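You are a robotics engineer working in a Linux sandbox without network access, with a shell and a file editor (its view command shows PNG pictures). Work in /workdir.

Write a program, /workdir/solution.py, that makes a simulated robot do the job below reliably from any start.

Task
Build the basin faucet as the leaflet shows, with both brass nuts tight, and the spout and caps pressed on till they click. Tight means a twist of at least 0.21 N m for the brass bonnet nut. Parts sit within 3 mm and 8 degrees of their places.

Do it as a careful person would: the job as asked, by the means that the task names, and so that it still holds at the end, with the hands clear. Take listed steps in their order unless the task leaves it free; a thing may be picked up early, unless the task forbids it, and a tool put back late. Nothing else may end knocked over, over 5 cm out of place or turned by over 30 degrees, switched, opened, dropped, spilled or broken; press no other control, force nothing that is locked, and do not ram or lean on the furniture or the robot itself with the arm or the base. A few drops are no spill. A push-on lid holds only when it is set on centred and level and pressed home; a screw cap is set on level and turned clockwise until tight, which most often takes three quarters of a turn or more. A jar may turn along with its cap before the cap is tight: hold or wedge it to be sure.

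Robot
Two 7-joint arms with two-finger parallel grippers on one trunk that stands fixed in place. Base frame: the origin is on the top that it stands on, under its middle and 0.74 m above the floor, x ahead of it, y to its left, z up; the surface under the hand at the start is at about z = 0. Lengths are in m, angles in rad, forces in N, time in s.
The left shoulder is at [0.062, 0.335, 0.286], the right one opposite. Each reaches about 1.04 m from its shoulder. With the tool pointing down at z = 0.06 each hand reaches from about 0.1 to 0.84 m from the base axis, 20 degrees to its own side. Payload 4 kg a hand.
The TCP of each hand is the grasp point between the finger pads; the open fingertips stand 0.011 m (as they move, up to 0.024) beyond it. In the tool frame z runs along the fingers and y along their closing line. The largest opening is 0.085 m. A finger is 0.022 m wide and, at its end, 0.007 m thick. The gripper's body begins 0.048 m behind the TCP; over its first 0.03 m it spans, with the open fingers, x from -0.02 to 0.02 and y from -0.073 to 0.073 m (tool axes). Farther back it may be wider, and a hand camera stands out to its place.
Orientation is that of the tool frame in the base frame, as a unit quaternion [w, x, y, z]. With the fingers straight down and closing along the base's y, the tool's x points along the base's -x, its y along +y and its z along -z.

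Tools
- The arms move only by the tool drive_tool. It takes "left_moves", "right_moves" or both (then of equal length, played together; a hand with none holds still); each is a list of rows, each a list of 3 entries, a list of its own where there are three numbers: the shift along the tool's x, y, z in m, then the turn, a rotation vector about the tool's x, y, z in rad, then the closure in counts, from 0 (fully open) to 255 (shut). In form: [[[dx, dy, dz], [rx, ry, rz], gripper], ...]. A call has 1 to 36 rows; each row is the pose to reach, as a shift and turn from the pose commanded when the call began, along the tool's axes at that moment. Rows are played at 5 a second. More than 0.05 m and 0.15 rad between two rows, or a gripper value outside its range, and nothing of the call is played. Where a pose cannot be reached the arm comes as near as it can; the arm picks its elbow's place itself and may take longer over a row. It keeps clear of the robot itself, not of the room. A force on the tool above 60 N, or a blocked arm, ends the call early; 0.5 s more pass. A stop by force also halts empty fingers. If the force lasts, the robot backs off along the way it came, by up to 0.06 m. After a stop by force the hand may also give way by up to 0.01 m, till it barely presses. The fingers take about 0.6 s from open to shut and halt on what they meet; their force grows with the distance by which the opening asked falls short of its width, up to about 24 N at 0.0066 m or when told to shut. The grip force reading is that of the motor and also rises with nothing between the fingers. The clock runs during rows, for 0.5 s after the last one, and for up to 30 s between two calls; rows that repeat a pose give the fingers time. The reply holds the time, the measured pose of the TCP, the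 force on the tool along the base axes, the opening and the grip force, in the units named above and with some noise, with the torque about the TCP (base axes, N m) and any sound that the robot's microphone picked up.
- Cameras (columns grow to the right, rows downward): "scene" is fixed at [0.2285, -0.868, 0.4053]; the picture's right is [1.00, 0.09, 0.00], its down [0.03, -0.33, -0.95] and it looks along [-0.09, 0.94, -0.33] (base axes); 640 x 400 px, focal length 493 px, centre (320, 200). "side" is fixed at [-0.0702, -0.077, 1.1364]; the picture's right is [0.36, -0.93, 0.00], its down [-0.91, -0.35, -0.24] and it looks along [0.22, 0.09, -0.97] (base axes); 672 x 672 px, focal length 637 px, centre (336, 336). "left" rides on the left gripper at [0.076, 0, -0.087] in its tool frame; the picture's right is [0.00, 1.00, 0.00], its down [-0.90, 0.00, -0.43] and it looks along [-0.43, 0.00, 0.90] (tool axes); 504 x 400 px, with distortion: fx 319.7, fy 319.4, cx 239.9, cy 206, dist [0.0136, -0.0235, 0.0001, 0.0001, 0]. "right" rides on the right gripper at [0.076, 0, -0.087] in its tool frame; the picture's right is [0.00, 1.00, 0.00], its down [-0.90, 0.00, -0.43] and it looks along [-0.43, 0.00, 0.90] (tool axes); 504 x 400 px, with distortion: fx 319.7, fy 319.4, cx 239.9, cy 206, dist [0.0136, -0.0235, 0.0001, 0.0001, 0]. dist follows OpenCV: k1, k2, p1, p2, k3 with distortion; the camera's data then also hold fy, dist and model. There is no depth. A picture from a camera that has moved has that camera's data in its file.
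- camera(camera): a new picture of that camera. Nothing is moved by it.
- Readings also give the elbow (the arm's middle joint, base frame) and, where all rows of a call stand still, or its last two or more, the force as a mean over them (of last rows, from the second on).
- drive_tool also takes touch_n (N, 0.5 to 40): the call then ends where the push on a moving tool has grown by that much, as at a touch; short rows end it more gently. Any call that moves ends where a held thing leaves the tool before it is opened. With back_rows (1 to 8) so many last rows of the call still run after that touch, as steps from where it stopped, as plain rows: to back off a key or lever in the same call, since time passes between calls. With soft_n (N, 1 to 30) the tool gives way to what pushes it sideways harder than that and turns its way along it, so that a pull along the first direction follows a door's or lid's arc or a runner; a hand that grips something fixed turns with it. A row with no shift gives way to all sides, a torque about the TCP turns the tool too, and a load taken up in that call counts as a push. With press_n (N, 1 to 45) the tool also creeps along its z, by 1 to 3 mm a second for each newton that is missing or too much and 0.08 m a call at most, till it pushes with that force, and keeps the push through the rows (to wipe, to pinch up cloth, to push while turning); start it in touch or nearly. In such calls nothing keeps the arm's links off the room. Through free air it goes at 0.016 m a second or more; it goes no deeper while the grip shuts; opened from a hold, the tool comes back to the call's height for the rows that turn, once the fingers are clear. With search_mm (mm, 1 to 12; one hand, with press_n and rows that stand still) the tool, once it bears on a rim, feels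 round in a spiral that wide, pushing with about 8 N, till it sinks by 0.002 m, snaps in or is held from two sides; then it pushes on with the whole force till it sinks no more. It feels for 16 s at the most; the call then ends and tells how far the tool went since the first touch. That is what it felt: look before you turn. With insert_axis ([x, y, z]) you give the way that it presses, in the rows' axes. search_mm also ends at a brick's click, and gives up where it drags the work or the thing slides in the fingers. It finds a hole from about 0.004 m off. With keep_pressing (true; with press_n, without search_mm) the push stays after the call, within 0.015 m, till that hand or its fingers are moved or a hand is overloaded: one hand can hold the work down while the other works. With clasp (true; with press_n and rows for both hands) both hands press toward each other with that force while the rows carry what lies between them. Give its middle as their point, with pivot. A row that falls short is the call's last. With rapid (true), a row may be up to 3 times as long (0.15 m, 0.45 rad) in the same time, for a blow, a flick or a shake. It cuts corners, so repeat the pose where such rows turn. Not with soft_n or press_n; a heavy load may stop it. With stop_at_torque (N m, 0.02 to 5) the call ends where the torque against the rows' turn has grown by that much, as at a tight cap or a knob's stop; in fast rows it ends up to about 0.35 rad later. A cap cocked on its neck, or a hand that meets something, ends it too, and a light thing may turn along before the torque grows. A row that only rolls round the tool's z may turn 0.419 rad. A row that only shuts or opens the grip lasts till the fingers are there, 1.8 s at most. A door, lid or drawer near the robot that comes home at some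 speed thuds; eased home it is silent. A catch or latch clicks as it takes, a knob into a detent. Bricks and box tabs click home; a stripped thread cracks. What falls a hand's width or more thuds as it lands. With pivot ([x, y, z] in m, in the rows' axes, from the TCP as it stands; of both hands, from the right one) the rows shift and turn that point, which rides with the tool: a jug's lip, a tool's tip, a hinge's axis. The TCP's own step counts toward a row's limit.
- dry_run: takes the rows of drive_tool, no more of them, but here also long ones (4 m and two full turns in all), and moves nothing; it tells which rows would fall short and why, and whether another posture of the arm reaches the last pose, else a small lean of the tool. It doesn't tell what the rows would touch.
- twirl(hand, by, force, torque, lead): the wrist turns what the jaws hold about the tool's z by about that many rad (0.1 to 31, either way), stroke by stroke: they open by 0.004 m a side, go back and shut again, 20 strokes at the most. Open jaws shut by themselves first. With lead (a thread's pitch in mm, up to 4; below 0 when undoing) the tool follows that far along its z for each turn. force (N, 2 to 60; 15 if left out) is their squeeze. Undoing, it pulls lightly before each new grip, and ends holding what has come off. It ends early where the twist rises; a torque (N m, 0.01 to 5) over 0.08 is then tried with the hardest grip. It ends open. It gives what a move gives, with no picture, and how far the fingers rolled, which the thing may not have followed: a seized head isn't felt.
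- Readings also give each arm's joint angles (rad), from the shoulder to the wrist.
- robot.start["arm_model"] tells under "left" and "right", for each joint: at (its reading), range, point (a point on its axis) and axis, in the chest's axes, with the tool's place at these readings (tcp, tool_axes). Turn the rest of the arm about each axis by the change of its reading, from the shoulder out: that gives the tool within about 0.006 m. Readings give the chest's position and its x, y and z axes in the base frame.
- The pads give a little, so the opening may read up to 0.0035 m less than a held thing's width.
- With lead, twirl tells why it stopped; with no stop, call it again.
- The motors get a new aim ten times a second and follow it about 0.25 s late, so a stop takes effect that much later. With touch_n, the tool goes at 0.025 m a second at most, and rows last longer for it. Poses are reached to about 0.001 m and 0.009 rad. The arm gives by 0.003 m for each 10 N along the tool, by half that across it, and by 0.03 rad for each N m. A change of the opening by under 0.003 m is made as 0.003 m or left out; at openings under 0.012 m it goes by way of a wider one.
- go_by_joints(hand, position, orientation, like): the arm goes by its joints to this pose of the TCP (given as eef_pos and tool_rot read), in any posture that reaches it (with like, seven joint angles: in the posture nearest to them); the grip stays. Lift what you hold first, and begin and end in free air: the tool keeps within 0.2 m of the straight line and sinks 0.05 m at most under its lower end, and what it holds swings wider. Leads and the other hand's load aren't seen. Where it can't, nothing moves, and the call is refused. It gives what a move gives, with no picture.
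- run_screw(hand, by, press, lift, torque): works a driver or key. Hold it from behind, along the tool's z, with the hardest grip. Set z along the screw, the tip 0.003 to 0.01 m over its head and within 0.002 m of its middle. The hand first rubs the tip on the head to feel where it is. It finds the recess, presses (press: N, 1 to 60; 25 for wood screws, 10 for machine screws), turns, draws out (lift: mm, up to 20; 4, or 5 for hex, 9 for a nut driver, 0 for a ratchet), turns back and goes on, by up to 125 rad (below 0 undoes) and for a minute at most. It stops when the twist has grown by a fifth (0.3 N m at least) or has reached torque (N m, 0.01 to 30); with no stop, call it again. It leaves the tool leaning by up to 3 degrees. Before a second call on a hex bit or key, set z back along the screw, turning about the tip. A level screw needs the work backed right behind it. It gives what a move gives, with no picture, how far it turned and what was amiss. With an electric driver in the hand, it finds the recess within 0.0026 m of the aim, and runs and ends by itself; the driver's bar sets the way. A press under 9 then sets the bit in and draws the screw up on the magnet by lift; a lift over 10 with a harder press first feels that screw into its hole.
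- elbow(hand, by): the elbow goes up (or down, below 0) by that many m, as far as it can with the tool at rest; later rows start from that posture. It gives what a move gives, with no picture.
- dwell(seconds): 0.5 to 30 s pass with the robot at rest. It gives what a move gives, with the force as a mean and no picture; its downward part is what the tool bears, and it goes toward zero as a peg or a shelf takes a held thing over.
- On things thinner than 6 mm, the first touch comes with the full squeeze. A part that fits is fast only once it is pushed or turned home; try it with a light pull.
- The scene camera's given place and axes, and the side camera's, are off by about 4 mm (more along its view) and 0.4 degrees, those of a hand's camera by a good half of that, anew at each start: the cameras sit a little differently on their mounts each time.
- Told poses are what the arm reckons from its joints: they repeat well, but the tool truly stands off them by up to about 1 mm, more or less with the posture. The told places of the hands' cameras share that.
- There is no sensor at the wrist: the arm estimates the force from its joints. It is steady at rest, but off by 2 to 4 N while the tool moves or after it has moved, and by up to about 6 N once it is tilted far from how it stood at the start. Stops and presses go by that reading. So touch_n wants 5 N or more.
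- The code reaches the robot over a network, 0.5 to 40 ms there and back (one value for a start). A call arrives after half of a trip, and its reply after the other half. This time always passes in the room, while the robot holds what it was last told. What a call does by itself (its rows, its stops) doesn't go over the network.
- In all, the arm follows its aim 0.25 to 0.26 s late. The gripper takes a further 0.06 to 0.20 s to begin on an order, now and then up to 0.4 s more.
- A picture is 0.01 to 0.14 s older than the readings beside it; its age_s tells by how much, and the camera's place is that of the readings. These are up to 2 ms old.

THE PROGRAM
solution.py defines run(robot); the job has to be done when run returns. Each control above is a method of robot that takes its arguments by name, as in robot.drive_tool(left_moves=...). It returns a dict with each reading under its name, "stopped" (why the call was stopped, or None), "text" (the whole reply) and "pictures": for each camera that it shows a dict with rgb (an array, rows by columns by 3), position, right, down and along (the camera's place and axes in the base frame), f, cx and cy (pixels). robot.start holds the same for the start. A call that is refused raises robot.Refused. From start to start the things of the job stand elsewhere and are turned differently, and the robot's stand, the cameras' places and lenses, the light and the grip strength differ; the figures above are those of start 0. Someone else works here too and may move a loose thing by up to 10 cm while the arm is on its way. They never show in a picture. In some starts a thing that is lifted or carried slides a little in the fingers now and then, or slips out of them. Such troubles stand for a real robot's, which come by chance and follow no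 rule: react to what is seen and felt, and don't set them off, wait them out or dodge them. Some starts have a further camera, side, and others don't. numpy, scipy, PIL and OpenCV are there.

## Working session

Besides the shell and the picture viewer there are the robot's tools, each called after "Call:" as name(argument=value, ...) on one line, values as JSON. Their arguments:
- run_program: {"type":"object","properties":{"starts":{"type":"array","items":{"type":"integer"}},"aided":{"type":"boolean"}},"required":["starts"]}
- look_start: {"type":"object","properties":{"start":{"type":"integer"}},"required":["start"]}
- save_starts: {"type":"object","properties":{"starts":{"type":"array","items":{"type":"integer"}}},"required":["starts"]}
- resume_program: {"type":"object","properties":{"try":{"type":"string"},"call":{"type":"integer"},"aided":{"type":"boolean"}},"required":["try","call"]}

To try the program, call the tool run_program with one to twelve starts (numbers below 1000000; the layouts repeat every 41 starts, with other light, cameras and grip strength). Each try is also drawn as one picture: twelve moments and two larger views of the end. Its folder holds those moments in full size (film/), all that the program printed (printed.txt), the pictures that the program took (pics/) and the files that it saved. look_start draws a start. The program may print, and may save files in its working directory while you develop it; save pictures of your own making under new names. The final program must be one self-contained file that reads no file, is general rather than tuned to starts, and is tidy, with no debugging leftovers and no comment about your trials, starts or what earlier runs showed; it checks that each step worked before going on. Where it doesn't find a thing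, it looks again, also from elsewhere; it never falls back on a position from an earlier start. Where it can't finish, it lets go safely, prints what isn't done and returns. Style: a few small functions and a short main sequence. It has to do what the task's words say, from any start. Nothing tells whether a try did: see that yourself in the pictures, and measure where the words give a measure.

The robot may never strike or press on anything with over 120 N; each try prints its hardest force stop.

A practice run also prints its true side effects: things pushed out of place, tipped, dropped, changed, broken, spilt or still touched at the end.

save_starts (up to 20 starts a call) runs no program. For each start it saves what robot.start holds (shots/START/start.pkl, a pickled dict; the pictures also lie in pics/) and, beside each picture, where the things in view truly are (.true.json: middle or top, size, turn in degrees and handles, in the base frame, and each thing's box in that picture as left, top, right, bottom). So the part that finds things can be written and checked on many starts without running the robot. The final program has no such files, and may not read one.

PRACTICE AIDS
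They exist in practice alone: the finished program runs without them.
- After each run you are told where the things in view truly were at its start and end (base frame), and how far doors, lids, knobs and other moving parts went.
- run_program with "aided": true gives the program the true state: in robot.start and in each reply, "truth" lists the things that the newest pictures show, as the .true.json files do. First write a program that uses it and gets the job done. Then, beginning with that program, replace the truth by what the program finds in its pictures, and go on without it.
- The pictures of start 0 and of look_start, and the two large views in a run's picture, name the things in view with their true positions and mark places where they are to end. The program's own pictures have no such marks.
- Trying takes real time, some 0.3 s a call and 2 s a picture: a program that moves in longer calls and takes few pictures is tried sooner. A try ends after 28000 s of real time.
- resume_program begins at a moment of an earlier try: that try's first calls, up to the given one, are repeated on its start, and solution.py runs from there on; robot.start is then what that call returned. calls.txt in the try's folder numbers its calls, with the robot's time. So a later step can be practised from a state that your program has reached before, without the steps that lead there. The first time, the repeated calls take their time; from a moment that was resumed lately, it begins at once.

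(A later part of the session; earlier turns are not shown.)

```bash
cd /workdir; cat src/d_vision.py; cat dev/data.py; cat dev/l10.py; cat dev/logwrap.py
```

```text
# ---------------------------------------------------------------- pictures

PAINTS = ["table", "chrome", "mirror", "black", "white", "red", "blue", "brass"]
GROUNDS = {"table": 1, "brass": 0.8, "black": 0.7, "chrome": 0.6}  # what things are seen against; wood is like brass
BENEATH = np.mgrid[-220:221:7, -220:221:7, :1].reshape(3, -1).T * MM  # where the table's tint is taken, under a camera


def camera_pose(picture):
    return pose_of_axes(picture["position"], picture["right"], picture["down"], picture["along"])


def ramp(value, zero, one):
    return np.clip((value - zero) / (one - zero), 0, 1)


def tints(rgb):
    """Redness, blueness and lightness of each pixel."""
    r, g, b = cv2.split(np.log(cv2.GaussianBlur(rgb.astype(np.float32), (0, 0), 0.45) + 10))
    return np.dstack([r - g, b - g, (r + g + b) / 3])


def paint_shares(tint, glare):
    """How well each pixel fits each of PAINTS, from its tints measured against the table's."""
    red, blue, light = cv2.split(tint)
    table = ramp(np.hypot(red, blue), 0.1, 0.055) * ramp(light, -1.1, -0.8)
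    grey = ramp(red, 0.05, 0.09) * ramp(red, 0.33, 0.25) * ramp(abs(blue - 0.07), 0.22, 0.13)
    reddish = ramp(red + 0.7 * np.minimum(blue, 0), 0.25, 0.4)
    brass = np.maximum(ramp(blue, -0.08, -0.22), ramp(red, 0.27, 0.35) * ramp(blue, 0, -0.07)) * (1 - reddish)
    black = ramp(light, -0.4, -0.7) * ramp(np.hypot(red - 0.2, blue), 0.45, 0.3)
    return np.dstack([table, grey, np.maximum(grey, table), black, grey * ramp(light, 0, 0.2), reddish,
                      ramp(blue - red, 0.04, 0.2) * ramp(blue, 0.08, 0.16), np.maximum(brass, 0.8 * glare)])


def edge_field(rgb):
    """The cosine and sine of twice the direction of the edge at each pixel, by its strength."""
    image = cv2.GaussianBlur(rgb.astype(np.float32), (0, 0), 0.7)
    dx, dy = (cv2.Sobel(image, -1, *order, scale=1 / 8) for order in ((1, 0), (0, 1)))
    field = np.dstack([(dx * dx - dy * dy).sum(axis=2), (2 * dx * dy).sum(axis=2)])
    energy = (dx * dx + dy * dy).sum(axis=2, keepdims=True)
    return field / (energy + 0.6 * cv2.GaussianBlur(energy, (0, 0), 2.5)[..., None] + 20)


class View:
    """A picture from a hand's camera, with its paints and edges."""

    def __init__(self, picture, tool, arm):
        self.arm, self.tool, self.opening = arm, tool, arm.opening
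        self.lens = np.array([[picture["f"], 0, picture["cx"]],
                              [0, picture.get("fy", picture["f"]), picture["cy"]], [0, 0, 1]])
        self.size = picture["rgb"].shape[1::-1]
        maps = cv2.initUndistortRectifyMap(self.lens, np.array(picture.get("dist", [0] * 5), float), None,
                                           self.lens, self.size, cv2.CV_32FC1)
        self.rgb = cv2.remap(picture["rgb"], *maps, cv2.INTER_CUBIC, borderMode=cv2.BORDER_REPLICATE)
        self.clear = ~self.silhouette(placed(fingers(self.opening), tool), 5)
        self.clear[[0, 1, -2, -1]] = self.clear[:, [0, 1, -2, -1]] = False
        tint, cells = tints(self.rgb), self.cells(self.camera[:3, 3] * (1, 1, 0) + BENEATH)
        red, blue, light = tint[cells].T
        green = self.clear[cells] & (red < arm.table_tint[0] + 0.08) & (red + blue < -0.13) & (light > 4)
        if green.sum() > 60:  # only the greenest cells count, for paper can look greenish too
            arm.table_tint = np.median(tint[cells][green & (red < np.percentile(red[green], 15) + 0.08)], axis=0)
        self.paints = np.uint8(255 * paint_shares(tint - arm.table_tint, ramp(self.rgb[..., 0] / 255, 0.92, 0.98)))
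        self.edges = edge_field(self.rgb).astype(np.float16)

    @property
    def camera(self):
        return self.tool @ self.arm.mount

    def pixels(self, points):
        p = carry(inverse(self.camera), points) @ self.lens.T
        return p[..., :2] / np.maximum(p[..., 2:], 1e-3)

    def cells(self, points):
        """Rows and columns of the points in the picture, or of its nearest border."""
        pixels = np.rint(np.clip(self.pixels(points), 0, np.subtract(self.size, 1))).astype(int)
        return pixels[..., 1], pixels[..., 0]

    def silhouette(self, shape, grow):
        mask, (along, eye) = np.zeros(self.size[::-1], np.uint8), self.camera[:3, 2:].T
        for solid in shape:
            points = next(edges_of([solid], eye, 2 * MM))
            pixels = self.pixels(points[(points - eye) @ along > 0.02])
            if len(pixels):
                cv2.fillConvexPoly(mask, cv2.convexHull(np.rint(pixels).astype(np.int32)), 1)
        return cv2.dilate(mask, np.ones((2 * grow + 1,) * 2, np.uint8)) > 0

    def edge_gaps(self, pixels, normals, reach):
        """How far the likeliest edge lies from each pixel along its normal, and its worth."""
        steps = np.arange(-reach - 1, reach + 1.1, 0.25)
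        line = (pixels[:, None] + steps[:, None] * normals[:, None]).astype(np.float32)
        image = cv2.GaussianBlur(self.rgb.astype(np.float32), (0, 0), 0.6)
        profile = cv2.remap(image, line, None, cv2.INTER_CUBIC, borderMode=cv2.BORDER_REPLICATE)
        slope = np.linalg.norm(profile[:, 4:] - profile[:, :-4], axis=2)
        before, at, after, steps = slope[:, :-2], slope[:, 1:-1], slope[:, 2:], steps[3:-3]
        liking = np.sqrt(at) * np.exp(-(steps / reach) ** 2) * (at >= before) * (at >= after)
        best = np.arange(len(pixels)), liking.argmax(axis=1)
        gaps = steps[best[1]] + 0.125 * ((before - after) / np.minimum(before - 2 * at + after, -1e-6))[best]
        return gaps, (liking[best] > 0) * at[best] ** 2 / (at[best] ** 2 + 100)


# ---------------------------------------------------------------- matching models to pictures

class Sight:
    """What should show of a shape in one view: edges, paints, and the table around it if it stands alone."""

    def __init__(self, view, shape, screens=(), held=False):
        self.view, eye = view, view.camera[:3, 3]
        pixel = np.linalg.norm(shape[0].frame[:3, 3] - eye) / view.lens[0, 0]
        self.screens = [*shape, *screens, *(placed(fingers(view.opening), view.tool) if held else [])]
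        self.held = held
        points, ways = edges_of(shape, eye, max(1.5 * pixel, 1.2 * MM))
        seen = self.showing(points)
        self.rim, ways = points[seen], ways[seen]
        self.normals = unit(view.pixels(self.rim + 1e-4 * ways) - view.pixels(self.rim)) @ [[0, 1], [-1, 0]]
        step = max(1.5 * pixel, 2 * MM, np.ptp(points, axis=0).max() / 30)
        skin, normals, paints = skin_of(shape, step)
        facing = (normals * unit(eye - skin)).sum(axis=1)
        seen = facing > 0.15
        self.share = view.clear[view.cells(skin[seen])].mean()
        seen[seen] = self.showing(skin[seen])
        mirrors_table = (2 * facing * normals[:, 2] - unit(eye - skin)[:, 2] < 0.1) & (paints == "chrome")
        self.skin, weights = skin[seen], (facing * np.where(mirrors_table, 0.2, 1))[seen]
        self.paints = [PAINTS.index(paint) for paint in np.where(mirrors_table, "mirror", paints)[seen]]
        self.weights = weights[:, None] * (paints[seen, None] == np.unique(paints))
        out = unit(np.cross(ways, eye - self.rim)) * (2 * MM + 2 * pixel)
        around = np.vstack([self.rim[::2] + out[::2], self.rim[::2] - out[::2]])
        self.grounds = np.array([GROUNDS.get(paint, 0) * (paint not in paints) for paint in PAINTS]) / 255
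        self.around = around[(view.clear & ~view.silhouette(shape, 1))[view.cells(around)] & (not held and not screens)]

    def showing(self, points):
        rows, columns = self.view.cells(points)
        seen = (rows < self.view.size[1] - 2) if self.held else self.view.clear[rows, columns]
        seen[seen] = in_sight(self.screens, points[seen], self.view.camera[:3, 3])
        return seen

    def rate(self, moves):
        """How well edges, paints and surroundings fit after each of the moves (poses)."""
        def cells(points):
            return self.view.cells(points @ moves[:, :3, :3].transpose(0, 2, 1) + moves[:, None, :3, 3])
        nx, ny = self.normals.T
        edges = self.view.edges[cells(self.rim)] * np.column_stack([nx * nx - ny * ny, 2 * nx * ny])
        areas = self.weights.sum(axis=0) + 0.5
        paints = self.view.paints[(*cells(self.skin), self.paints)] @ self.weights / 255 / areas
        paints = np.exp(np.log(paints + 0.01) @ np.sqrt(areas) / np.sqrt(areas).sum())
        around = (self.view.paints[cells(self.around)] * self.grounds).max(axis=2).sum(axis=1)
        around = (around + 0.5) / (len(self.around) + 0.5)
        return np.column_stack([edges.sum(axis=(1, 2)) / (len(self.rim) + 1), paints, around])


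def adjust(sights, moves, count, reaches):
    """The amounts, each likely within 1, whose moves(amounts) lay each sight's edges on the picture's."""
    amounts = np.zeros(count)
    for reach in reaches:
        weight, pull = np.eye(count), -amounts
        for sight, now, *tries in zip(sights, *(moves(amounts + d) for d in [0, *np.eye(count) / 100])):
            if len(sight.rim):
                pixels = sight.view.pixels(carry(now, sight.rim))
                gaps, worth = sight.view.edge_gaps(pixels, sight.normals, reach)
                slopes = 100 * np.array([((sight.view.pixels(carry(move, sight.rim)) - pixels) * sight.normals)
                                         .sum(axis=1) for move in tries])
                worth = worth / (1 + (gaps / (0.35 * reach)) ** 2) ** 2
                weight, pull = weight + slopes * worth @ slopes.T, pull + slopes * worth @ gaps
        amounts = amounts + np.linalg.solve(weight, pull)
    return amounts


def play(shift, turn=(0, 0, 0), axes=np.eye(4)):
    """Likely errors of a pose along (mm) and about (degrees) three axes, one to a row."""
    return np.diag([*np.multiply(shift, MM), *np.radians(turn)]) @ np.kron(np.eye(2), axes[:3, :3].T)


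def refine(views, shape, T, slack, reaches=(2, 1.5, 1.5), about=None, **sight):
    """The pose near T at which a shape's edges fit best."""
    sights = [Sight(view, placed(shape, T), **sight) for view in views]
    amounts = adjust(sights, lambda a: [nudged(T, a @ slack, about) @ inverse(T)] * len(sights), 6, reaches)
    return nudged(T, amounts @ slack, about)


def match(views, shape, T, slack, rounds, about=None, **sight):
    """The pose near T at which a shape fits best, found by ever closer tries, and its marks."""
    dice, about = np.random.default_rng(0), T[:3, 3] if about is None else about
    for scale in [*0.6 ** np.arange(rounds), 0]:
        changes = dice.normal(size=(160 if scale else 1, 6)) * scale @ slack
        sights = [Sight(view, placed(shape, T), **sight) for view in views]
        moves = pose(about) @ poses(changes[:, :3], changes[:, 3:]) @ pose(-about)
        marks = sum((sight.rate(moves) * sight.share for sight in sights), 0 * changes[:, :3])
        best = changes[np.argsort(-marks.sum(axis=1))[:4]].mean(axis=0)
        T, about = nudged(T, best, about), about + best[:3]
    return T, marks[0] / max(sum(sight.share for sight in sights), 0.6)


def rating(views, shape, T, **sight):
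    return match(views, shape, T, np.eye(6), 0, **sight)[1]


def calibrate_on_fingers(arm, views):
    """Shifts the camera on its mount till the pads show where they are."""
    across = np.arange(-7.8, 7.9, 0.6) * MM
    shifts = np.array(list(itertools.product(across, across, np.arange(-11, 11.1) * MM)))
    moves, fit = poses(shifts, 0 * shifts), 0
    for view in {round(view.opening, 2): view for view in views}.values():
        sight = Sight(view, placed(pad_marks(view.opening), view.tool), held=True)
        batches = np.array_split(view.tool @ moves @ inverse(view.tool), 30)
        fit += np.hstack([sight.rate(batch)[:, 0] for batch in batches])
    arm.mount = inverse(moves[fit.argmax()]) @ arm.mount


def calibrate(arms, views, body):
    """Fits both cameras' mounts and the body's pose to the pads and the body in all views."""
    pads = [Sight(view, placed(pad_marks(view.opening), view.tool), held=True) for view in views]
    bodies = [Sight(view, placed(BODY, body)) for view in views]
    slack = {arm: play((2,) * 3, (0.3,) * 3) for arm in arms}
    lay = play((5, 5, 0.3), (0.02, 0.02, 1))

    def fitted(amounts):
        mounts = {arm: arm.mount @ nudged(np.eye(4), a @ slack[arm]) for arm, a in zip(arms, amounts.reshape(3, 6))}
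        return mounts, nudged(body, amounts[12:] @ lay)

    def moves(amounts):
        mounts, found = fitted(amounts)
        seeming = [view.camera @ inverse(view.tool @ mounts[view.arm]) for view in views]
        return seeming + [move @ found @ inverse(body) for move in seeming]

    mounts, found = fitted(adjust(pads + bodies, moves, 18, (4, 4, 3, 3, 2, 2, 1.5, 1.5)))
    for arm in arms:
        arm.mount = mounts[arm]
    return found
import sys,pickle,glob,types,time,os
sys.path[:0]=['/workdir/tools']
_src=''.join(open(f).read() for f in sorted(glob.glob('/workdir/src/*.py')))
open('/workdir/out/whole.py','w').write(_src); sys.path.insert(0,'/workdir/out')
from whole import *
import whole
from truth import truth
np.set_printoptions(precision=3,suppress=True,linewidth=220)
KINDS={k.name:k for k,_ in STEPS}
NAMES={'rubber seat':'seat','red valve cartridge':'red cartridge','blue valve cartridge':'blue cartridge','brass bonnet nut':'nut','chrome valve cover':'cover','nylon bushing':'bushing','chrome spout collar':'collar','chrome spout':'spout','cross handle':'handle','red index cap':'red cap','blue index cap':'blue cap','drain lift rod':'rod'}
STARTS=(44,47,48,49,54,55,57,60,65,68,72,76)
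def fixed_tool(pic,side,told):
    M=told.copy(); M[:3,3]=(.0757,0,-.0871)
    return shifted(camera_pose(pic)@inverse(M),-np.array({'left':(-1,-.05,1.7),'right':(-.45,-.35,.05)}[side])*MM)
class Bot:
    def __init__(s,start): s.start=start
def survey_data(s,run='016'):
    D=pickle.load(open(f'/workdir/runs/{run}_start{s}/shots.pkl','rb')); st=dict(D['start']); st['pictures']={}
    for x in D['shots']:
        T=pose(st[x['side']+'_eef_pos'],Rotation.from_quat(np.roll(st[x['side']+'_tool_rot'],-1)).as_rotvec())@x['mount']
        st['pictures'][x['side']]=dict(position=T[:3,3],right=T[:3,0],down=T[:3,1],along=T[:3,2])
    arms={k:Arm(Bot(st),k) for k in('left','right')}; views=[]
    for x in D['shots']:
        a=arms[x['side']]; a.opening=x['opening']; views.append(View(x['pic'],fixed_tool(x['pic'],x['side'],x['mount']),a))
    return arms,views
def true_parts(s):
    return [(NAMES[t['name']],pose([*t['centre'][:2],t['foot_top_z'][0]],(0,0,np.radians(t['yaw']))),t) for t in truth(s%41)]
def crop(v,P,half,k,marks=()):
    c=v.pixels(P); M=np.array([[k,0,half*k-c[0]*k],[0,k,half*k-c[1]*k]]); im=cv2.warpAffine(v.rgb[:,:,::-1],M,(int(2*half*k),)*2,flags=cv2.INTER_CUBIC)
    for sh,T in marks:
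        eye=(inverse(T)@v.camera)[:3,3]; P,_=edges_of(sh,eye,0.0015); P=P[in_sight(sh,P,eye)]
        for u in (v.pixels(carry(T,P))@M[:,:2].T+M[:,2]+.5).astype(int):
            if 0<=u[0]<im.shape[1] and 0<=u[1]<im.shape[0]: im[u[1]:u[1]+2,u[0]:u[0]+2]=(255,0,255)
< truncated lines 262-266 >
....pkl','rb'))
    for k in arms: arms[k].mount=m[k]
    return arms,[v for v in views if v.opening>0.08],body
from PIL import Image
def unp(p): return None if p is None else Part({**KINDS,'rack':RACK,'stand':STAND}[p[0]],p[2],p[3])
class Run:
    def __init__(s,name):
        s.dir=glob.glob(f'/workdir/runs/{name}')[0]; s.D=pickle.load(open(s.dir+'/views.pkl','rb')); s.V=s.D['views']; st=dict(s.D['start']); st['pictures']={}
        for side,m in s.D['told'].items():
            T=pose(st[side+'_eef_pos'],Rotation.from_quat(np.roll(st[side+'_tool_rot'],-1)).as_rotvec())@m
            st['pictures'][side]=dict(position=T[:3,3],right=T[:3,0],down=T[:3,1],along=T[:3,2])
        s.arms={k:Arm(Bot(st),k) for k in('left','right')}; s.sv=s.D['surveys']
        for k,a in s.arms.items(): a.told_mount=a.mount
        if int(name[:3])<=21:
            for x in s.V: x['tool']=fixed_tool(x['pic'],x['side'],s.D['told'][x['side']])
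        if s.sv:
            s.body=s.sv[0]['body']
            for k,a in s.arms.items(): a.mount=s.sv[0]['mounts'][k]
        s.fitted=[unp(p) for p in s.D['fitted']]
        s.files=sorted(glob.glob(s.dir+'/pics/*.png'),key=lambda f:int(os.path.basename(f).split('_')[0])); s.files=[f for f in s.files if not os.path.basename(f).startswith('000_')]
    def view(s,i):
        x=s.V[i]; a=s.arms[x['side']]; a.opening=x['opening']; a.table_tint=np.median([y['tint'] for y in s.V if y['side']==x['side']],0)
        v=View(dict(x['pic'],rgb=np.array(Image.open(s.files[i]).convert('RGB'))),x['tool'],a); v.x=x; return v
    def truth(s,i,name): return [t for t in s.V[i]['truth'] or [] if NAMES.get(t['name'])==name]
def ba_run(name):
    R=Run(name); M=pickle.load(open('/workdir/out/ba.pkl','rb'))[1]
    for k,a in R.arms.items(): a.mount=M.get((name,k),a.mount)
    return R
def tpose(t): return pose([*t['centre'][:2],t['foot_top_z'][0]],(0,0,np.radians(t['yaw'])))
def bench_of(R,k,nfit,angles=None):
    B=Bench.__new__(Bench); B.arms=list(R.arms.values()); sv=R.sv[k]; B.body=sv['body']; B.loose=[unp(p) for p in sv['loose']]; B.fitted=R.fitted[:nfit]; B.other_things=sv['other'].astype(np.float32); B.surveys=1; B.failed=[]; B.grasped=[]
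    return B
def put(arm,tool): arm.tool=arm.aim=tool; arm.angles=arm.posture(tool)
import collections
def why(B,part):
    C=Clearance(B,part)
    for arm in B.arms:
      for hold in part.kind.holds:
        for lean in sorted(slants(48)):
            c=collections.Counter()
            for g in grips_of(part.kind,hold,part.pose,lean,OVER_TABLE):
                tool=part.pose@g
                if C.under(C.near,carry(tool,finger_points(hold.wide_open)),-MM): c['fingers']+=1; continue
                r='ok'
                for n,t in zip('gsu',(tool,tool@STAND_OFF,shifted(tool,LIFT*Z))):
                    a=arm.posture(t)
                    if a is None: r='ik'+n; break
                    tl,j=arm.chain(a); P=carry(tl,HAND_POINTS); links=(np.linspace(j[3],j[5],9)[:,None]+LINK_RING).reshape(-1,3)
                    if C.under(C.far,P,8*MM): r='hand'+n; break
                    if C.under(C.far,links,8*MM): r='link'+n; break
                    if inside(C.columns,P).any(): r='col'+n; break
                c[r]+=1
            print(arm.side[0],hold.width,lean,dict(c))
def hmap(B,name='a',marks=()):
    h=Clearance(B).near; im=cv2.applyColorMap(np.uint8(np.clip(h/0.3,0,1)**.5*255),cv2.COLORMAP_TURBO)
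    for m in marks: cv2.circle(im,tuple(int(x[0]) for x in ROOM.cells(m[None])[::-1]),14,(255,255,255),1)
    cv2.imwrite(f'/workdir/out/{name}.png',im[::-1,::-1])
def saved_bench(name,upto=None):
    R=Run(name); B=bench_of(R,0,0); D=pickle.load(open(f'/workdir/out/sv_{name}.pkl','rb')); B.loose=[unp(p) for p in D['loose']]; B.other_things=D['other']; B.fitted=[]
    for a in B.arms: put(a,a.rest)
    for kind,spot in STEPS[:upto or 0]:
        B.loose.remove(B.loose_parts(kind)[0]); B.fitted.append(Part(kind,B.body@pose(np.array([*spot,kind.home])*MM)))
    kind,spot=STEPS[upto or 0]
    return R,B,B.loose_parts(kind)[0],B.body@pose(np.array([*spot,kind.release])*MM)
def why_fit(B,part,T,slant,lift=LIFT):
    C=Clearance(B,part); kind=part.kind
    for arm in B.arms:
        c=collections.Counter()
        for g in fitting_grips(kind,slant):
            tool=T@g
            if abs(tool[2,1])>=.14 or tool[2,2]>=0: c['unlevel']+=1; continue
            c[reason(C,arm,tool,kind.holds[0].wide_open,lift)]+=1
        print(arm.side[0],slant,dict(c))
def reason(C,arm,tool,o,lift=LIFT):
    if C.under(C.near,carry(tool,finger_points(o)),-MM): return 'fingers'
    for n,t in zip('gsu',(tool,tool@STAND_OFF,shifted(tool,lift*Z))):
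        a=arm.posture(t)
        if a is None: return 'ik'+n
        tl,j=arm.chain(a); P=carry(tl,HAND_POINTS); links=(np.linspace(j[3],j[5],9)[:,None]+LINK_RING).reshape(-1,3)
        if C.under(C.far,P,8*MM): return 'hand'+n
        if C.under(C.far,links,8*MM): return 'link'+n
        if inside(C.columns,P).any(): return 'col'+n
    return 'ok'
from data import *
def resurvey(B,views):
    B.leaflet = find_leaflet(views, B.body); e=-1
    if B.leaflet is not None:
        e=rating(views,PAGE,B.leaflet)[0]
        for view in views: view.clear &= ~view.silhouette(placed(LEAFLET, B.leaflet), 3)
    B.loose = B.identify(views); B.other_things = carve(views, B.shapes(), B.leaflet); return e
def ways(B):
    out=[]; B.loose=list(B.loose); B.fitted=[]
    for a in B.arms: put(a,a.rest)
    for kind,spot in STEPS:
        goal=B.body@pose(np.array([*spot,kind.release])*MM); ps=B.loose_parts(kind)
        if not ps: out.append('NONE'); continue
        for part in ps:
            w=choose_way(B,part,goal)
            if w: break
        out.append('FAIL' if w is None else ('d' if w.final else 'h' if w.taker else 't')+'%.0f'%np.degrees(angle_between((part.pose@w.grip)[:3,2],-Z)))
        B.loose.remove(part); B.fitted.append(Part(kind,B.body@pose(np.array([*spot,kind.home])*MM)))
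    return out
if __name__=='__main__':
  for name in sys.argv[1:]:
    R=Run(name); n=[i for i,x in enumerate(R.V) if 'survey' not in x['stack']][0]; vs=[R.view(i) for i in range(min(n,22))]
    old=bench_of(R,0,0); B=bench_of(R,0,0); t=time.time(); e=resurvey(B,vs); t=time.time()-t
    pickle.dump(dict(loose=[(p.kind.name,0,p.pose,p.mark) for p in B.loose],other=B.other_things,leaflet=B.leaflet),open(f'/workdir/out/sv_{name}.pkl','wb'))
    s=''
    for p in old.loose:
        q=min(B.loose_parts(p.kind),key=lambda q:apart(p.pose,q.pose),default=None)
        if q is None or apart(p.pose,q.pose)>.002 or abs(q.mark-p.mark)>.1: s+=' [%s %s %.2f -> %s]'%(p.kind.name,(p.pose[:2,3]*1e3).round(),p.mark,q and '%.0fmm %.2f'%(apart(p.pose,q.pose)*1e3,q.mark))
    C=Clearance(B); s+=' st'+''.join('-' if a.posture(T) is None else 'y' if C.allows(a,a.posture(T)) else 'n' for a,T,_ in B.beside(B.leaflet)); n=len(old.loose),len(B.loose)
    a,b=ways(old),ways(B)
    print(name[:3],name[9:],'e%.2f'%e,n,s,' '.join('%s:%s>%s'%(k.name,x,y) for (k,_),x,y in zip(STEPS,a,b) if x!=y or x[0] in 'FN'),'%.0fs'%t,flush=True)


# ================================================================ DEV ONLY: logging
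import pickle as _pk, time as _tm, traceback as _tb
np.set_printoptions(precision=2, suppress=True, linewidth=250)
_LOG = open('log.txt', 'w'); _ST = dict(depth=0, clock=0, call=0, truth=None, stack=[], bench=None); _VIEWS = []; _CALLS = []
_NAMES = {'rubber seat': 'seat', 'red valve cartridge': 'red cartridge', 'blue valve cartridge': 'blue cartridge', 'brass bonnet nut': 'nut', 'chrome valve cover': 'cover', 'nylon bushing': 'bushing', 'chrome spout collar': 'collar', 'chrome spout': 'spout', 'cross handle': 'handle', 'red index cap': 'red cap', 'blue index cap': 'blue cap', 'drain lift rod': 'rod'}
def _log(*a):
    _LOG.write('%4d %6.1f ' % (_ST['call'], _ST['clock']) + ' ' * _ST['depth'] + ' '.join(map(str, a)) + '\n'); _LOG.flush()
def _err(part, T=None):
    T = part.pose if T is None else T
    pts = next(skin_of(placed(part.kind.shape, T), .002)); c = (pts.min(0) + pts.max(0)) / 2
    if part.kind.name != 'spout': c = carry(T, np.array([0, 0, (next(skin_of(part.kind.shape, .002))[:, 2].max()) / 2]))
    else: c = carry(T, np.array([.049, 0, .042]))
    ts = [t for t in _ST['truth'] or [] if _NAMES.get(t['name']) == part.kind.name]
    if not ts: return 'notruth'
    t = min(ts, key=lambda t: np.linalg.norm(t['centre'] - c))
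    return 'true-est %s yaw %s/%.0f tilt %s/%.0f' % ((t['centre'] - c) * 1e3, t['yaw'], np.degrees(bearing(T[:3, 0])), t['tilt'], np.degrees(angle_between(T[:3, 2], Z)))
class _Robot:
    def __init__(s, r): s.r = r; s.start = r.start; s.Refused = r.Refused
    def __getattr__(s, name):
        def call(**k):
            _ST['call'] += 1
            try: r = getattr(s.r, name)(**k)
            except s.Refused as e:
                _log('REFUSED', name, str(e)[:300], np.array(k.get('position', 0)) * 1e3); _CALLS.append((name, k, str(e))); _ST['call'] -= 1; raise
            _CALLS.append((name, k, {a: ({c: {x: y for x, y in p.items() if x != 'rgb'} for c, p in b.items()} if a == 'pictures' else b) for a, b in r.items()}))
            _ST['clock'] = r.get('clock', _ST['clock'])
            if name == 'camera': _ST['truth'] = r.get('truth'); _ST['pic'] = r['pictures'][k['camera']]; return r
            side = k.get('hand') or ('left' if 'left_moves' in k else 'right' if 'right_moves' in k else None)
            if side:
                heard = [l for l in r['text'].split('\n') if 'heard' in l or 'short' in l]
                rows = k.get(side + '_moves'); opt = {a: b for a, b in k.items() if a not in ('hand', 'position', 'orientation', 'like', 'insert_axis', side + '_moves')}
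                miss = 'miss %.1f dq %.2f' % (np.linalg.norm(np.subtract(r[side + '_eef_pos'], k['position'])) * 1e3, np.abs(np.subtract(r[side + '_joint angles'], k['like'])).max()) if 'like' in k else ''
                _log('.', name[:5], side[0], len(rows) if rows else '', np.array(rows[-1][0]) * 1e3 if rows else '', opt or '', '->', np.array(r[side + '_eef_pos']) * 1e3, 'F', np.array(r[side + '_force']).round(1), 'o %.1f' % (r[side + '_opening'] * 1e3), miss,
                     *(['STOP:', r['stopped']] if r['stopped'] else []), *heard, *([r.get('fingers rolled'), r.get('strokes'), np.array(r[side + '_torque']) * 100] if name == 'twirl' or 'stop_at_torque' in k else []))
            return r
        return call
def _wrap(name, before=None, after=None, owner=None):
    f = getattr(owner, name) if owner else globals()[name]
    def g(*a, **k):
        if before: _log(name, before(*a, **k))
        _ST['depth'] += 1; _ST['stack'].append(name); t = _tm.process_time()
        try: r = f(*a, **k)
        except Trouble as e: _log('TROUBLE in', name, e); raise
        finally: _ST['depth'] -= 1; _ST['stack'].pop()
        try:
            if after: _log(name + '=', after(r, *a, **k), 'cpu %.1f' % (_tm.process_time() - t))
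        except Exception as e: _log('LOGFAIL', name, repr(e))
        return r
    setattr(owner, name, g) if owner else globals().__setitem__(name, g)
def _p(p): return None if p is None else (p.kind.name, 0, p.pose.copy(), p.mark)
_look = Arm.look
def _look2(arm):
    v = _look(arm); b = _ST['bench']; pic = dict(_ST['pic']); rgb = pic.pop('rgb')
    _VIEWS.append(dict(call=_ST['call'], stack=list(_ST['stack']), pic=pic, tool=v.tool, opening=v.opening, side=arm.side, mount=arm.mount, tint=arm.table_tint, truth=_ST['truth'], load=_p(arm.load), hold=arm.hold and (arm.hold.width, arm.hold.height), step=len(b.fitted)))
    v.index = len(_VIEWS) - 1
    return v
Arm.look = _look2
_init = Bench.__init__
def _init2(s, robot): _init(s, robot); _ST['bench'] = s; _ST['told'] = {a.side: a.mount for a in s.arms}
Bench.__init__ = _init2
def _note(view, **k): _VIEWS[view.index].update(k); return 'v%d' % view.index
def _way(w): return None if w is None else '%s slant %.0f goal %s' % (w.arm.side, np.degrees(angle_between(w.grip[:3, 2], -Z)), w.goal[:3, 3] * 1e3) + (' THEN ' + _way(w.taker) if w.taker else '' if w.final else ' TABLE tilt %.0f' % tilt_of(w.goal))
def _surveyed(r, b):
    _ST.setdefault('surveys', []).append(dict(body=b.body, loose=[_p(p) for p in b.loose], other=b.other_things.astype(np.float16), mounts={a.side: a.mount for a in b.arms}))
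    keep = _ST['truth']; _ST['truth'] = [t for v in _VIEWS[-22:] for t in v['truth'] or []]
    s = 'body %s yaw %.1f ' % (b.body[:3, 3] * 1e3, np.degrees(bearing(b.body[:3, 0]))) + ''.join('\n      %s %s %.2f %s' % (p.kind.name, p.pose[:3, 3] * 1e3, p.mark, _err(p)) for p in b.loose); _ST['truth'] = keep
    return s
_wrap('survey', lambda b: '', _surveyed, Bench)
_wrap('review', None, lambda r, b, p, vs: ' '.join(_note(v, part=_p(p)) for v in vs) + ' %s %s' % (p.pose[:3, 3] * 1e3, _err(p)), Bench)
_sighted = sighted
def sighted(*a, **k):
    r = _sighted(*a, **k)
    if _ST['stack'][-1:] == ['review']: _log('sighted', r.kind.name, r.pose[:3, 3] * 1e3, 'tilt %.0f mark %.2f' % (tilt_of(r.pose), r.mark))
    return r
_wrap('fit', lambda b, k, s: '=========== %d %s %s' % (len(b.fitted), k.name, s))
_choose = choose_way
def choose_way(b, p, g, *a):
    t = _tm.process_time(); r = _choose(b, p, g, *a)
    if not a: _log('choose_way=', p.kind.name, p.pose[:3, 3] * 1e3, 'tilt %.0f' % tilt_of(p.pose), _way(r), 'cpu %.1f' % (_tm.process_time() - t))
    return r
take.__defaults__ = (choose_way,)
_wrap('shows', None, lambda r, b, v, p: _note(v, part=_p(p)) + ' %s %s' % (r, _err(p)))
_wrap('knob_aside', None, lambda r, *a: '%s true %s' % (r * 1e3, [(t['centre'], t['tilt']) for t in _ST['truth'] or [] if 'lift rod' in t['name']]))
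_wrap('in_notches', None, lambda r, *a: r)
_wrap('find_on_plate', None, lambda r, *a: r and '%s %.2f %s' % (r.pose[:3, 3] * 1e3, r.mark, _err(r)))
_wrap('standing_rod', None, lambda r, *a: '%s %.2f %s' % (r.pose[:3, 3] * 1e3, r.mark, _err(r)))
_wrap('feel_load', None, lambda v, arm, *a: _note(v, felt=_p(arm.load)) + ' %s %s %s' % (arm.load.pose[:3, 3] * 1e3, np.degrees(arm.load.pose[:2, 2]), _err(arm.load, v.tool @ arm.load.pose)))
_wrap('as_seen', None, lambda r, b, vs, g, *a: ' '.join(_note(v, body=r @ inverse(g) @ b.body, goal=r) for v in vs) + ' %s %.2f' % ((r - g)[:3, 3] * 1e3, np.degrees(turn_of(inverse(g) @ r)[2])))
for _n in ('take', 'grasp', 'let_go', 'line_up', 'set_on', 'set_down', 'hand_over', 'click_home', 'regrip', 'screw_tight', 'check', 'stand_up', 'free_hands', 'make_room_for_spout', 'set_aside', 'make_room_at', 'put_away', 'slip_in', 'go_over', 'in_notches'):
    if _n in globals(): _wrap(_n, lambda *a, **k: '')
_run = run
def run(robot):
    try: _run(_Robot(robot))
    except Exception: _log(_tb.format_exc()); print(_tb.format_exc()[-600:])
    finally:
        b = _ST['bench']; _log('END')
        _pk.dump(dict(calls=_CALLS, views=_VIEWS, surveys=_ST.get('surveys'), start={k: v for k, v in robot.start.items() if k != 'pictures'}, told=_ST['told'], fitted=[_p(p) for p in b.fitted]), open('views.pkl', 'wb'))
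```

```bash
cd /workdir; cat src/a_geometry.py; cat tools/tr.sh; grep -n -i "trouble" runs/032_start221/log.txt | head -40; echo; grep -n -i "trouble" runs/032_start226/log.txt | head -40
```

```text
"""Builds the basin faucet as its leaflet shows.

The hand cameras find the faucet body and its parts by matching solid models to edges and
colours. The parts go on in the order of STEPS, and each is looked at before the grasp, in the
fingers, and in its place. After any trouble the hands are freed and the table is surveyed anew.
"""
import collections
import contextlib
import copy
import functools
import itertools
from dataclasses import dataclass, replace

import cv2
import numpy as np
from scipy.optimize import linear_sum_assignment
from scipy.spatial.distance import cdist
from scipy.spatial.transform import Rotation

MM = 0.001
X, Y, Z = np.eye(3)


class Trouble(Exception):
    """A step did not work."""


class Slipped(Trouble):
    """A part has left the fingers."""


# ---------------------------------------------------------------- poses (4 x 4 matrices)

def pose(place=(0, 0, 0), turn=(0, 0, 0)):
    T = np.eye(4)
    T[:3, :3] = cv2.Rodrigues(np.asarray(turn, float))[0]
    T[:3, 3] = place
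    return T


def poses(places, turns):
    T = np.tile(np.eye(4), (len(places), 1, 1))
    T[:, :3, :3], T[:, :3, 3] = Rotation.from_rotvec(turns).as_matrix(), places
    return T


def pose_of_axes(place, *axes):
    T = pose(place)
    T[:3, :3] = Rotation.from_matrix(np.column_stack(axes)).as_matrix()
    return T


def inverse(T):
    return np.linalg.inv(T)


def carry(T, points):
    return points @ T[:3, :3].T + T[:3, 3]


def shifted(T, by):
    return pose(by) @ T


def nudged(T, change, about=None):
    """T shifted by change[:3] and turned by change[3:] about a point or its own origin, in outer axes."""
    about = T[:3, 3] if about is None else about
    return pose(about + change[:3], change[3:]) @ shifted(T, -about)


def turn_of(T):
    return Rotation.from_matrix(T[:3, :3]).as_rotvec()


def unit(v):
    return v / np.maximum(np.linalg.norm(v, axis=-1, keepdims=True), 1e-12)


def bearing(v):
    return np.arctan2(v[1], v[0])


def angle_between(a, b):
    return np.arccos(np.clip(unit(a) @ unit(b), -1, 1))


def tilt_of(T):
    """Degrees between the z axis of a pose and the upright."""
    return np.degrees(angle_between(T[:3, 2], Z))


def wrapped(angle):
    return (angle + np.pi) % (2 * np.pi) - np.pi


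def apart(a, b):
    """Level distance between two poses."""
    return np.linalg.norm(a[:2, 3] - b[:2, 3])


def alike(a, b, distance, angle):
    return np.linalg.norm((a - b)[:3, 3]) < distance and np.linalg.norm(turn_of(inverse(a) @ b)) < angle


# ---------------------------------------------------------------- solid models (given in mm)

def line_points(a, b, step):
    n = int(np.clip(np.linalg.norm(b - a) / step, 1, 40))
    return a + (b - a) * ((np.arange(n) + 0.5) / n)[:, None], np.tile(unit(b - a), (n, 1))


def ring_points(radius, height, step):
    a = np.linspace(0, 2 * np.pi, int(np.clip(2 * np.pi * radius / step, 8, 64)), endpoint=False)
    return (np.column_stack([radius * np.cos(a), radius * np.sin(a), np.full_like(a, height)]),
            np.column_stack([-np.sin(a), np.cos(a), 0 * a]))


class Turned:
    """A solid of revolution with (radius, height) corners from its foot up, and a bore with a radius or corners."""

    def __init__(self, paint, corners, bore=0.0, place=(0, 0, 0), turn=(0, 0, 0)):
        self.paint, self.corners = paint, np.array(corners) * MM
        self.bore = np.array(bore if np.ndim(bore) else [(bore, corners[0][1]), (bore, corners[-1][1])]) * MM
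        self.frame = pose(np.array(place) * MM, turn)

    def holds(self, p, slack):
        r, z, (radii, heights) = np.hypot(p[..., 0], p[..., 1]), p[..., 2], self.corners.T
        bore = np.interp(z, *self.bore.T[::-1])
        return ((z > heights[0] - slack) & (z < heights[-1] + slack)
                & (r < np.interp(z, heights, radii) + slack) & (r >= bore - slack * (bore > 0)))

    def edges(self, eye, step):
        lines = [ring_points(r, z, step) for r, z in (*self.corners, *self.bore) if r]
        for (r0, z0), (r1, z1) in zip(self.corners, self.corners[1:]):
            grazing = (r0 + (eye[2] - z0) * (r1 - r0) / (z1 - z0)) / (np.hypot(*eye[:2]) + 1e-9)
            if abs(grazing) < 1 and z1 - z0 > step:
                for a in bearing(eye) + np.array([-1, 1]) * np.arccos(grazing):
                    out = np.array([np.cos(a), np.sin(a), 0])
                    lines.append(line_points(r0 * out + z0 * Z, r1 * out + z1 * Z, step))
        return lines

    def skin(self, step):
        path = np.vstack([self.bore[0], self.corners, self.bore[-1]])
        for a, b in zip(path, path[1:]):
            for (r, z), (dr, dz) in zip(*line_points(a, b, step)):
                points, ways = ring_points(r, z, step)
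                yield points, np.cross(ways, Z) * dz - Z * dr


class Block:
    """A box of the given length and width, between two heights."""

    def __init__(self, paint, length, width, foot, top, place=(0, 0)):
        self.paint = paint
        self.half = np.array([length, width, top - foot]) * MM / 2
        self.frame = pose(np.array([*place, (foot + top) / 2]) * MM)
        self.vertices = np.array(list(itertools.product((-1, 1), repeat=3))) * self.half

    def holds(self, p, slack):
        return (np.abs(p) < self.half + slack).all(axis=-1)

    def edges(self, eye, step):
        return [line_points(a, b, step) for a, b in itertools.combinations(self.vertices, 2) if (a != b).sum() == 1]

    def skin(self, step):
        grids = [line_points(np.array([-h]), np.array([h]), step)[0][:, 0] for h in self.half]
        for k, sign in itertools.product(range(3), (-1, 1)):
            face = np.meshgrid(*grids[:k], sign * self.half[k], *grids[k + 1:])
            yield np.stack(face, axis=-1).reshape(-1, 3), np.tile(sign * np.eye(3)[k], (face[0].size, 1))


def placed(shape, T):
    solids = [copy.copy(s) for s in shape]
    for s in solids:
        s.frame = T @ s.frame
    return solids


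def inside(shape, points, slack=0.0):
    return np.any([s.holds(carry(inverse(s.frame), points), slack) for s in shape], axis=0)


def in_sight(shape, points, eye):
    along = np.geomspace(0.7 * MM, 0.12, 26)[:, None, None]
    return ~inside(shape, points + along * unit(eye - points), -0.15 * MM).any(axis=0)


def edges_of(shape, eye, step):
    """Points on the edges of a shape as seen from eye, and the edges' directions there."""
    lines = [(carry(s.frame, points), ways @ s.frame[:3, :3].T)
             for s in shape for points, ways in s.edges(carry(inverse(s.frame), eye), step)]
    return map(np.vstack, zip(*lines))


def hull_of(shape):
    """Points on the edges of a shape, which span it."""
    return next(edges_of(shape, 9 * Z, 2 * MM))


def middle_of(shape):
    points = hull_of(shape)
    return (points.min(axis=0) + points.max(axis=0)) / 2


def skin_of(shape, step):
    """Points all over a shape, with their normals and paints."""
    patches = [(carry(s.frame, points), normals @ s.frame[:3, :3].T, [s.paint] * len(points))
               for s in shape for points, normals in s.skin(step)]
    return map(np.concatenate, zip(*patches))
#!/bin/bash
# tr.sh RUN START [before] [after] [nth]: log around nth trouble
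f=runs/$1_start$2/log.txt; n=$(grep -n "TROUBLE in fit\|REFUSED" $f | sed -n "${5:-1}p" | cut -d: -f1)
echo "--- $f"; sed -n "$((n-${3:-12})),$((n+${4:-2}))p" $f | sed 's/; the commanded pose.*//; s/  */ /g; s/\[ /[/g' | cut -c1-190
353: 359  698.9   TROUBLE in take the fingers don't hold the nut
354: 359  698.9  TROUBLE in fit the fingers don't hold the nut
524: 529 1065.4     TROUBLE in feel_load the fingers don't hold the cover
525: 529 1065.4    TROUBLE in grasp the fingers don't hold the cover
526: 529 1065.4   TROUBLE in take the fingers don't hold the cover
527: 529 1065.4  TROUBLE in fit the fingers don't hold the cover
758: 762 1435.9     TROUBLE in feel_load the spout has swung round in the fingers
759: 762 1435.9    TROUBLE in line_up the spout has swung round in the fingers
760: 762 1435.9   TROUBLE in set_on the spout has swung round in the fingers
761: 762 1435.9  TROUBLE in fit the spout has swung round in the fingers
886: 889 1661.4     TROUBLE in feel_load the spout has swung round in the fingers
887: 889 1661.4    TROUBLE in line_up the spout has swung round in the fingers
888: 889 1661.4   TROUBLE in set_on the spout has swung round in the fingers
889: 889 1661.4  TROUBLE in fit the spout has swung round in the fingers
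1021:1012 1936.2     TROUBLE in feel_load the fingers don't hold the spout
1022:1012 1936.2    TROUBLE in grasp the fingers don't hold the spout
1023:1012 1936.2   TROUBLE in take the fingers don't hold the spout
1024:1012 1936.2  TROUBLE in fit the fingers don't hold the spout
1179:1121 2170.7   TROUBLE in take the spout doesn't stay put
1180:1121 2170.7  TROUBLE in fit the spout doesn't stay put
1294:1226 2408.2   TROUBLE in take the spout can't be reached
1295:1226 2408.2  TROUBLE in fit the spout can't be reached
1428:1329 2617.0     TROUBLE in feel_load the fingers don't hold the spout
1429:1329 2617.0    TROUBLE in grasp the fingers don't hold the spout
1430:1329 2617.0   TROUBLE in take the fingers don't hold the spout
1431:1329 2617.0  TROUBLE in fit the fingers don't hold the spout

290: 275  484.1    TROUBLE in line_up the fingers don't hold the blue cartridge
291: 275  484.1   TROUBLE in set_on the fingers don't hold the blue cartridge
307: 292  513.4   TROUBLE in check the blue cartridge isn't in its place
308: 292  513.4  TROUBLE in fit the blue cartridge isn't in its place
369: 365  608.7  TROUBLE in fit no blue cartridge is seen
550: 547  979.1    TROUBLE in line_up the fingers don't hold the nut
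551: 547  979.1   TROUBLE in set_on the fingers don't hold the nut
552: 547  979.1  TROUBLE in fit the fingers don't hold the nut
777: 749 1541.6    TROUBLE in line_up the fingers don't hold the cover
778: 749 1541.6   TROUBLE in set_on the fingers don't hold the cover
779: 749 1541.6  TROUBLE in fit the fingers don't hold the cover
919: 877 1757.9   TROUBLE in take the cover can't be reached
920: 877 1757.9  TROUBLE in fit the cover can't be reached
1110:1018 2050.7   TROUBLE in take the cover doesn't stay put
1111:1018 2050.7  TROUBLE in fit the cover doesn't stay put
1267:1132 2307.4   TROUBLE in take the cover doesn't stay put
1268:1132 2307.4  TROUBLE in fit the cover doesn't stay put
1342:1212 2443.7    TROUBLE in review the cover is no longer where it was
1343:1212 2443.7   TROUBLE in take the cover is no longer where it was
1344:1212 2443.7  TROUBLE in fit the cover is no longer where it was
1462:1318 2693.2   TROUBLE in take the left arm has no free way
1463:1318 2693.2  TROUBLE in fit the left arm has no free way
1613:1421 2885.9   TROUBLE in take the cover doesn't stay put
1614:1421 2885.9  TROUBLE in fit the cover doesn't stay put
```

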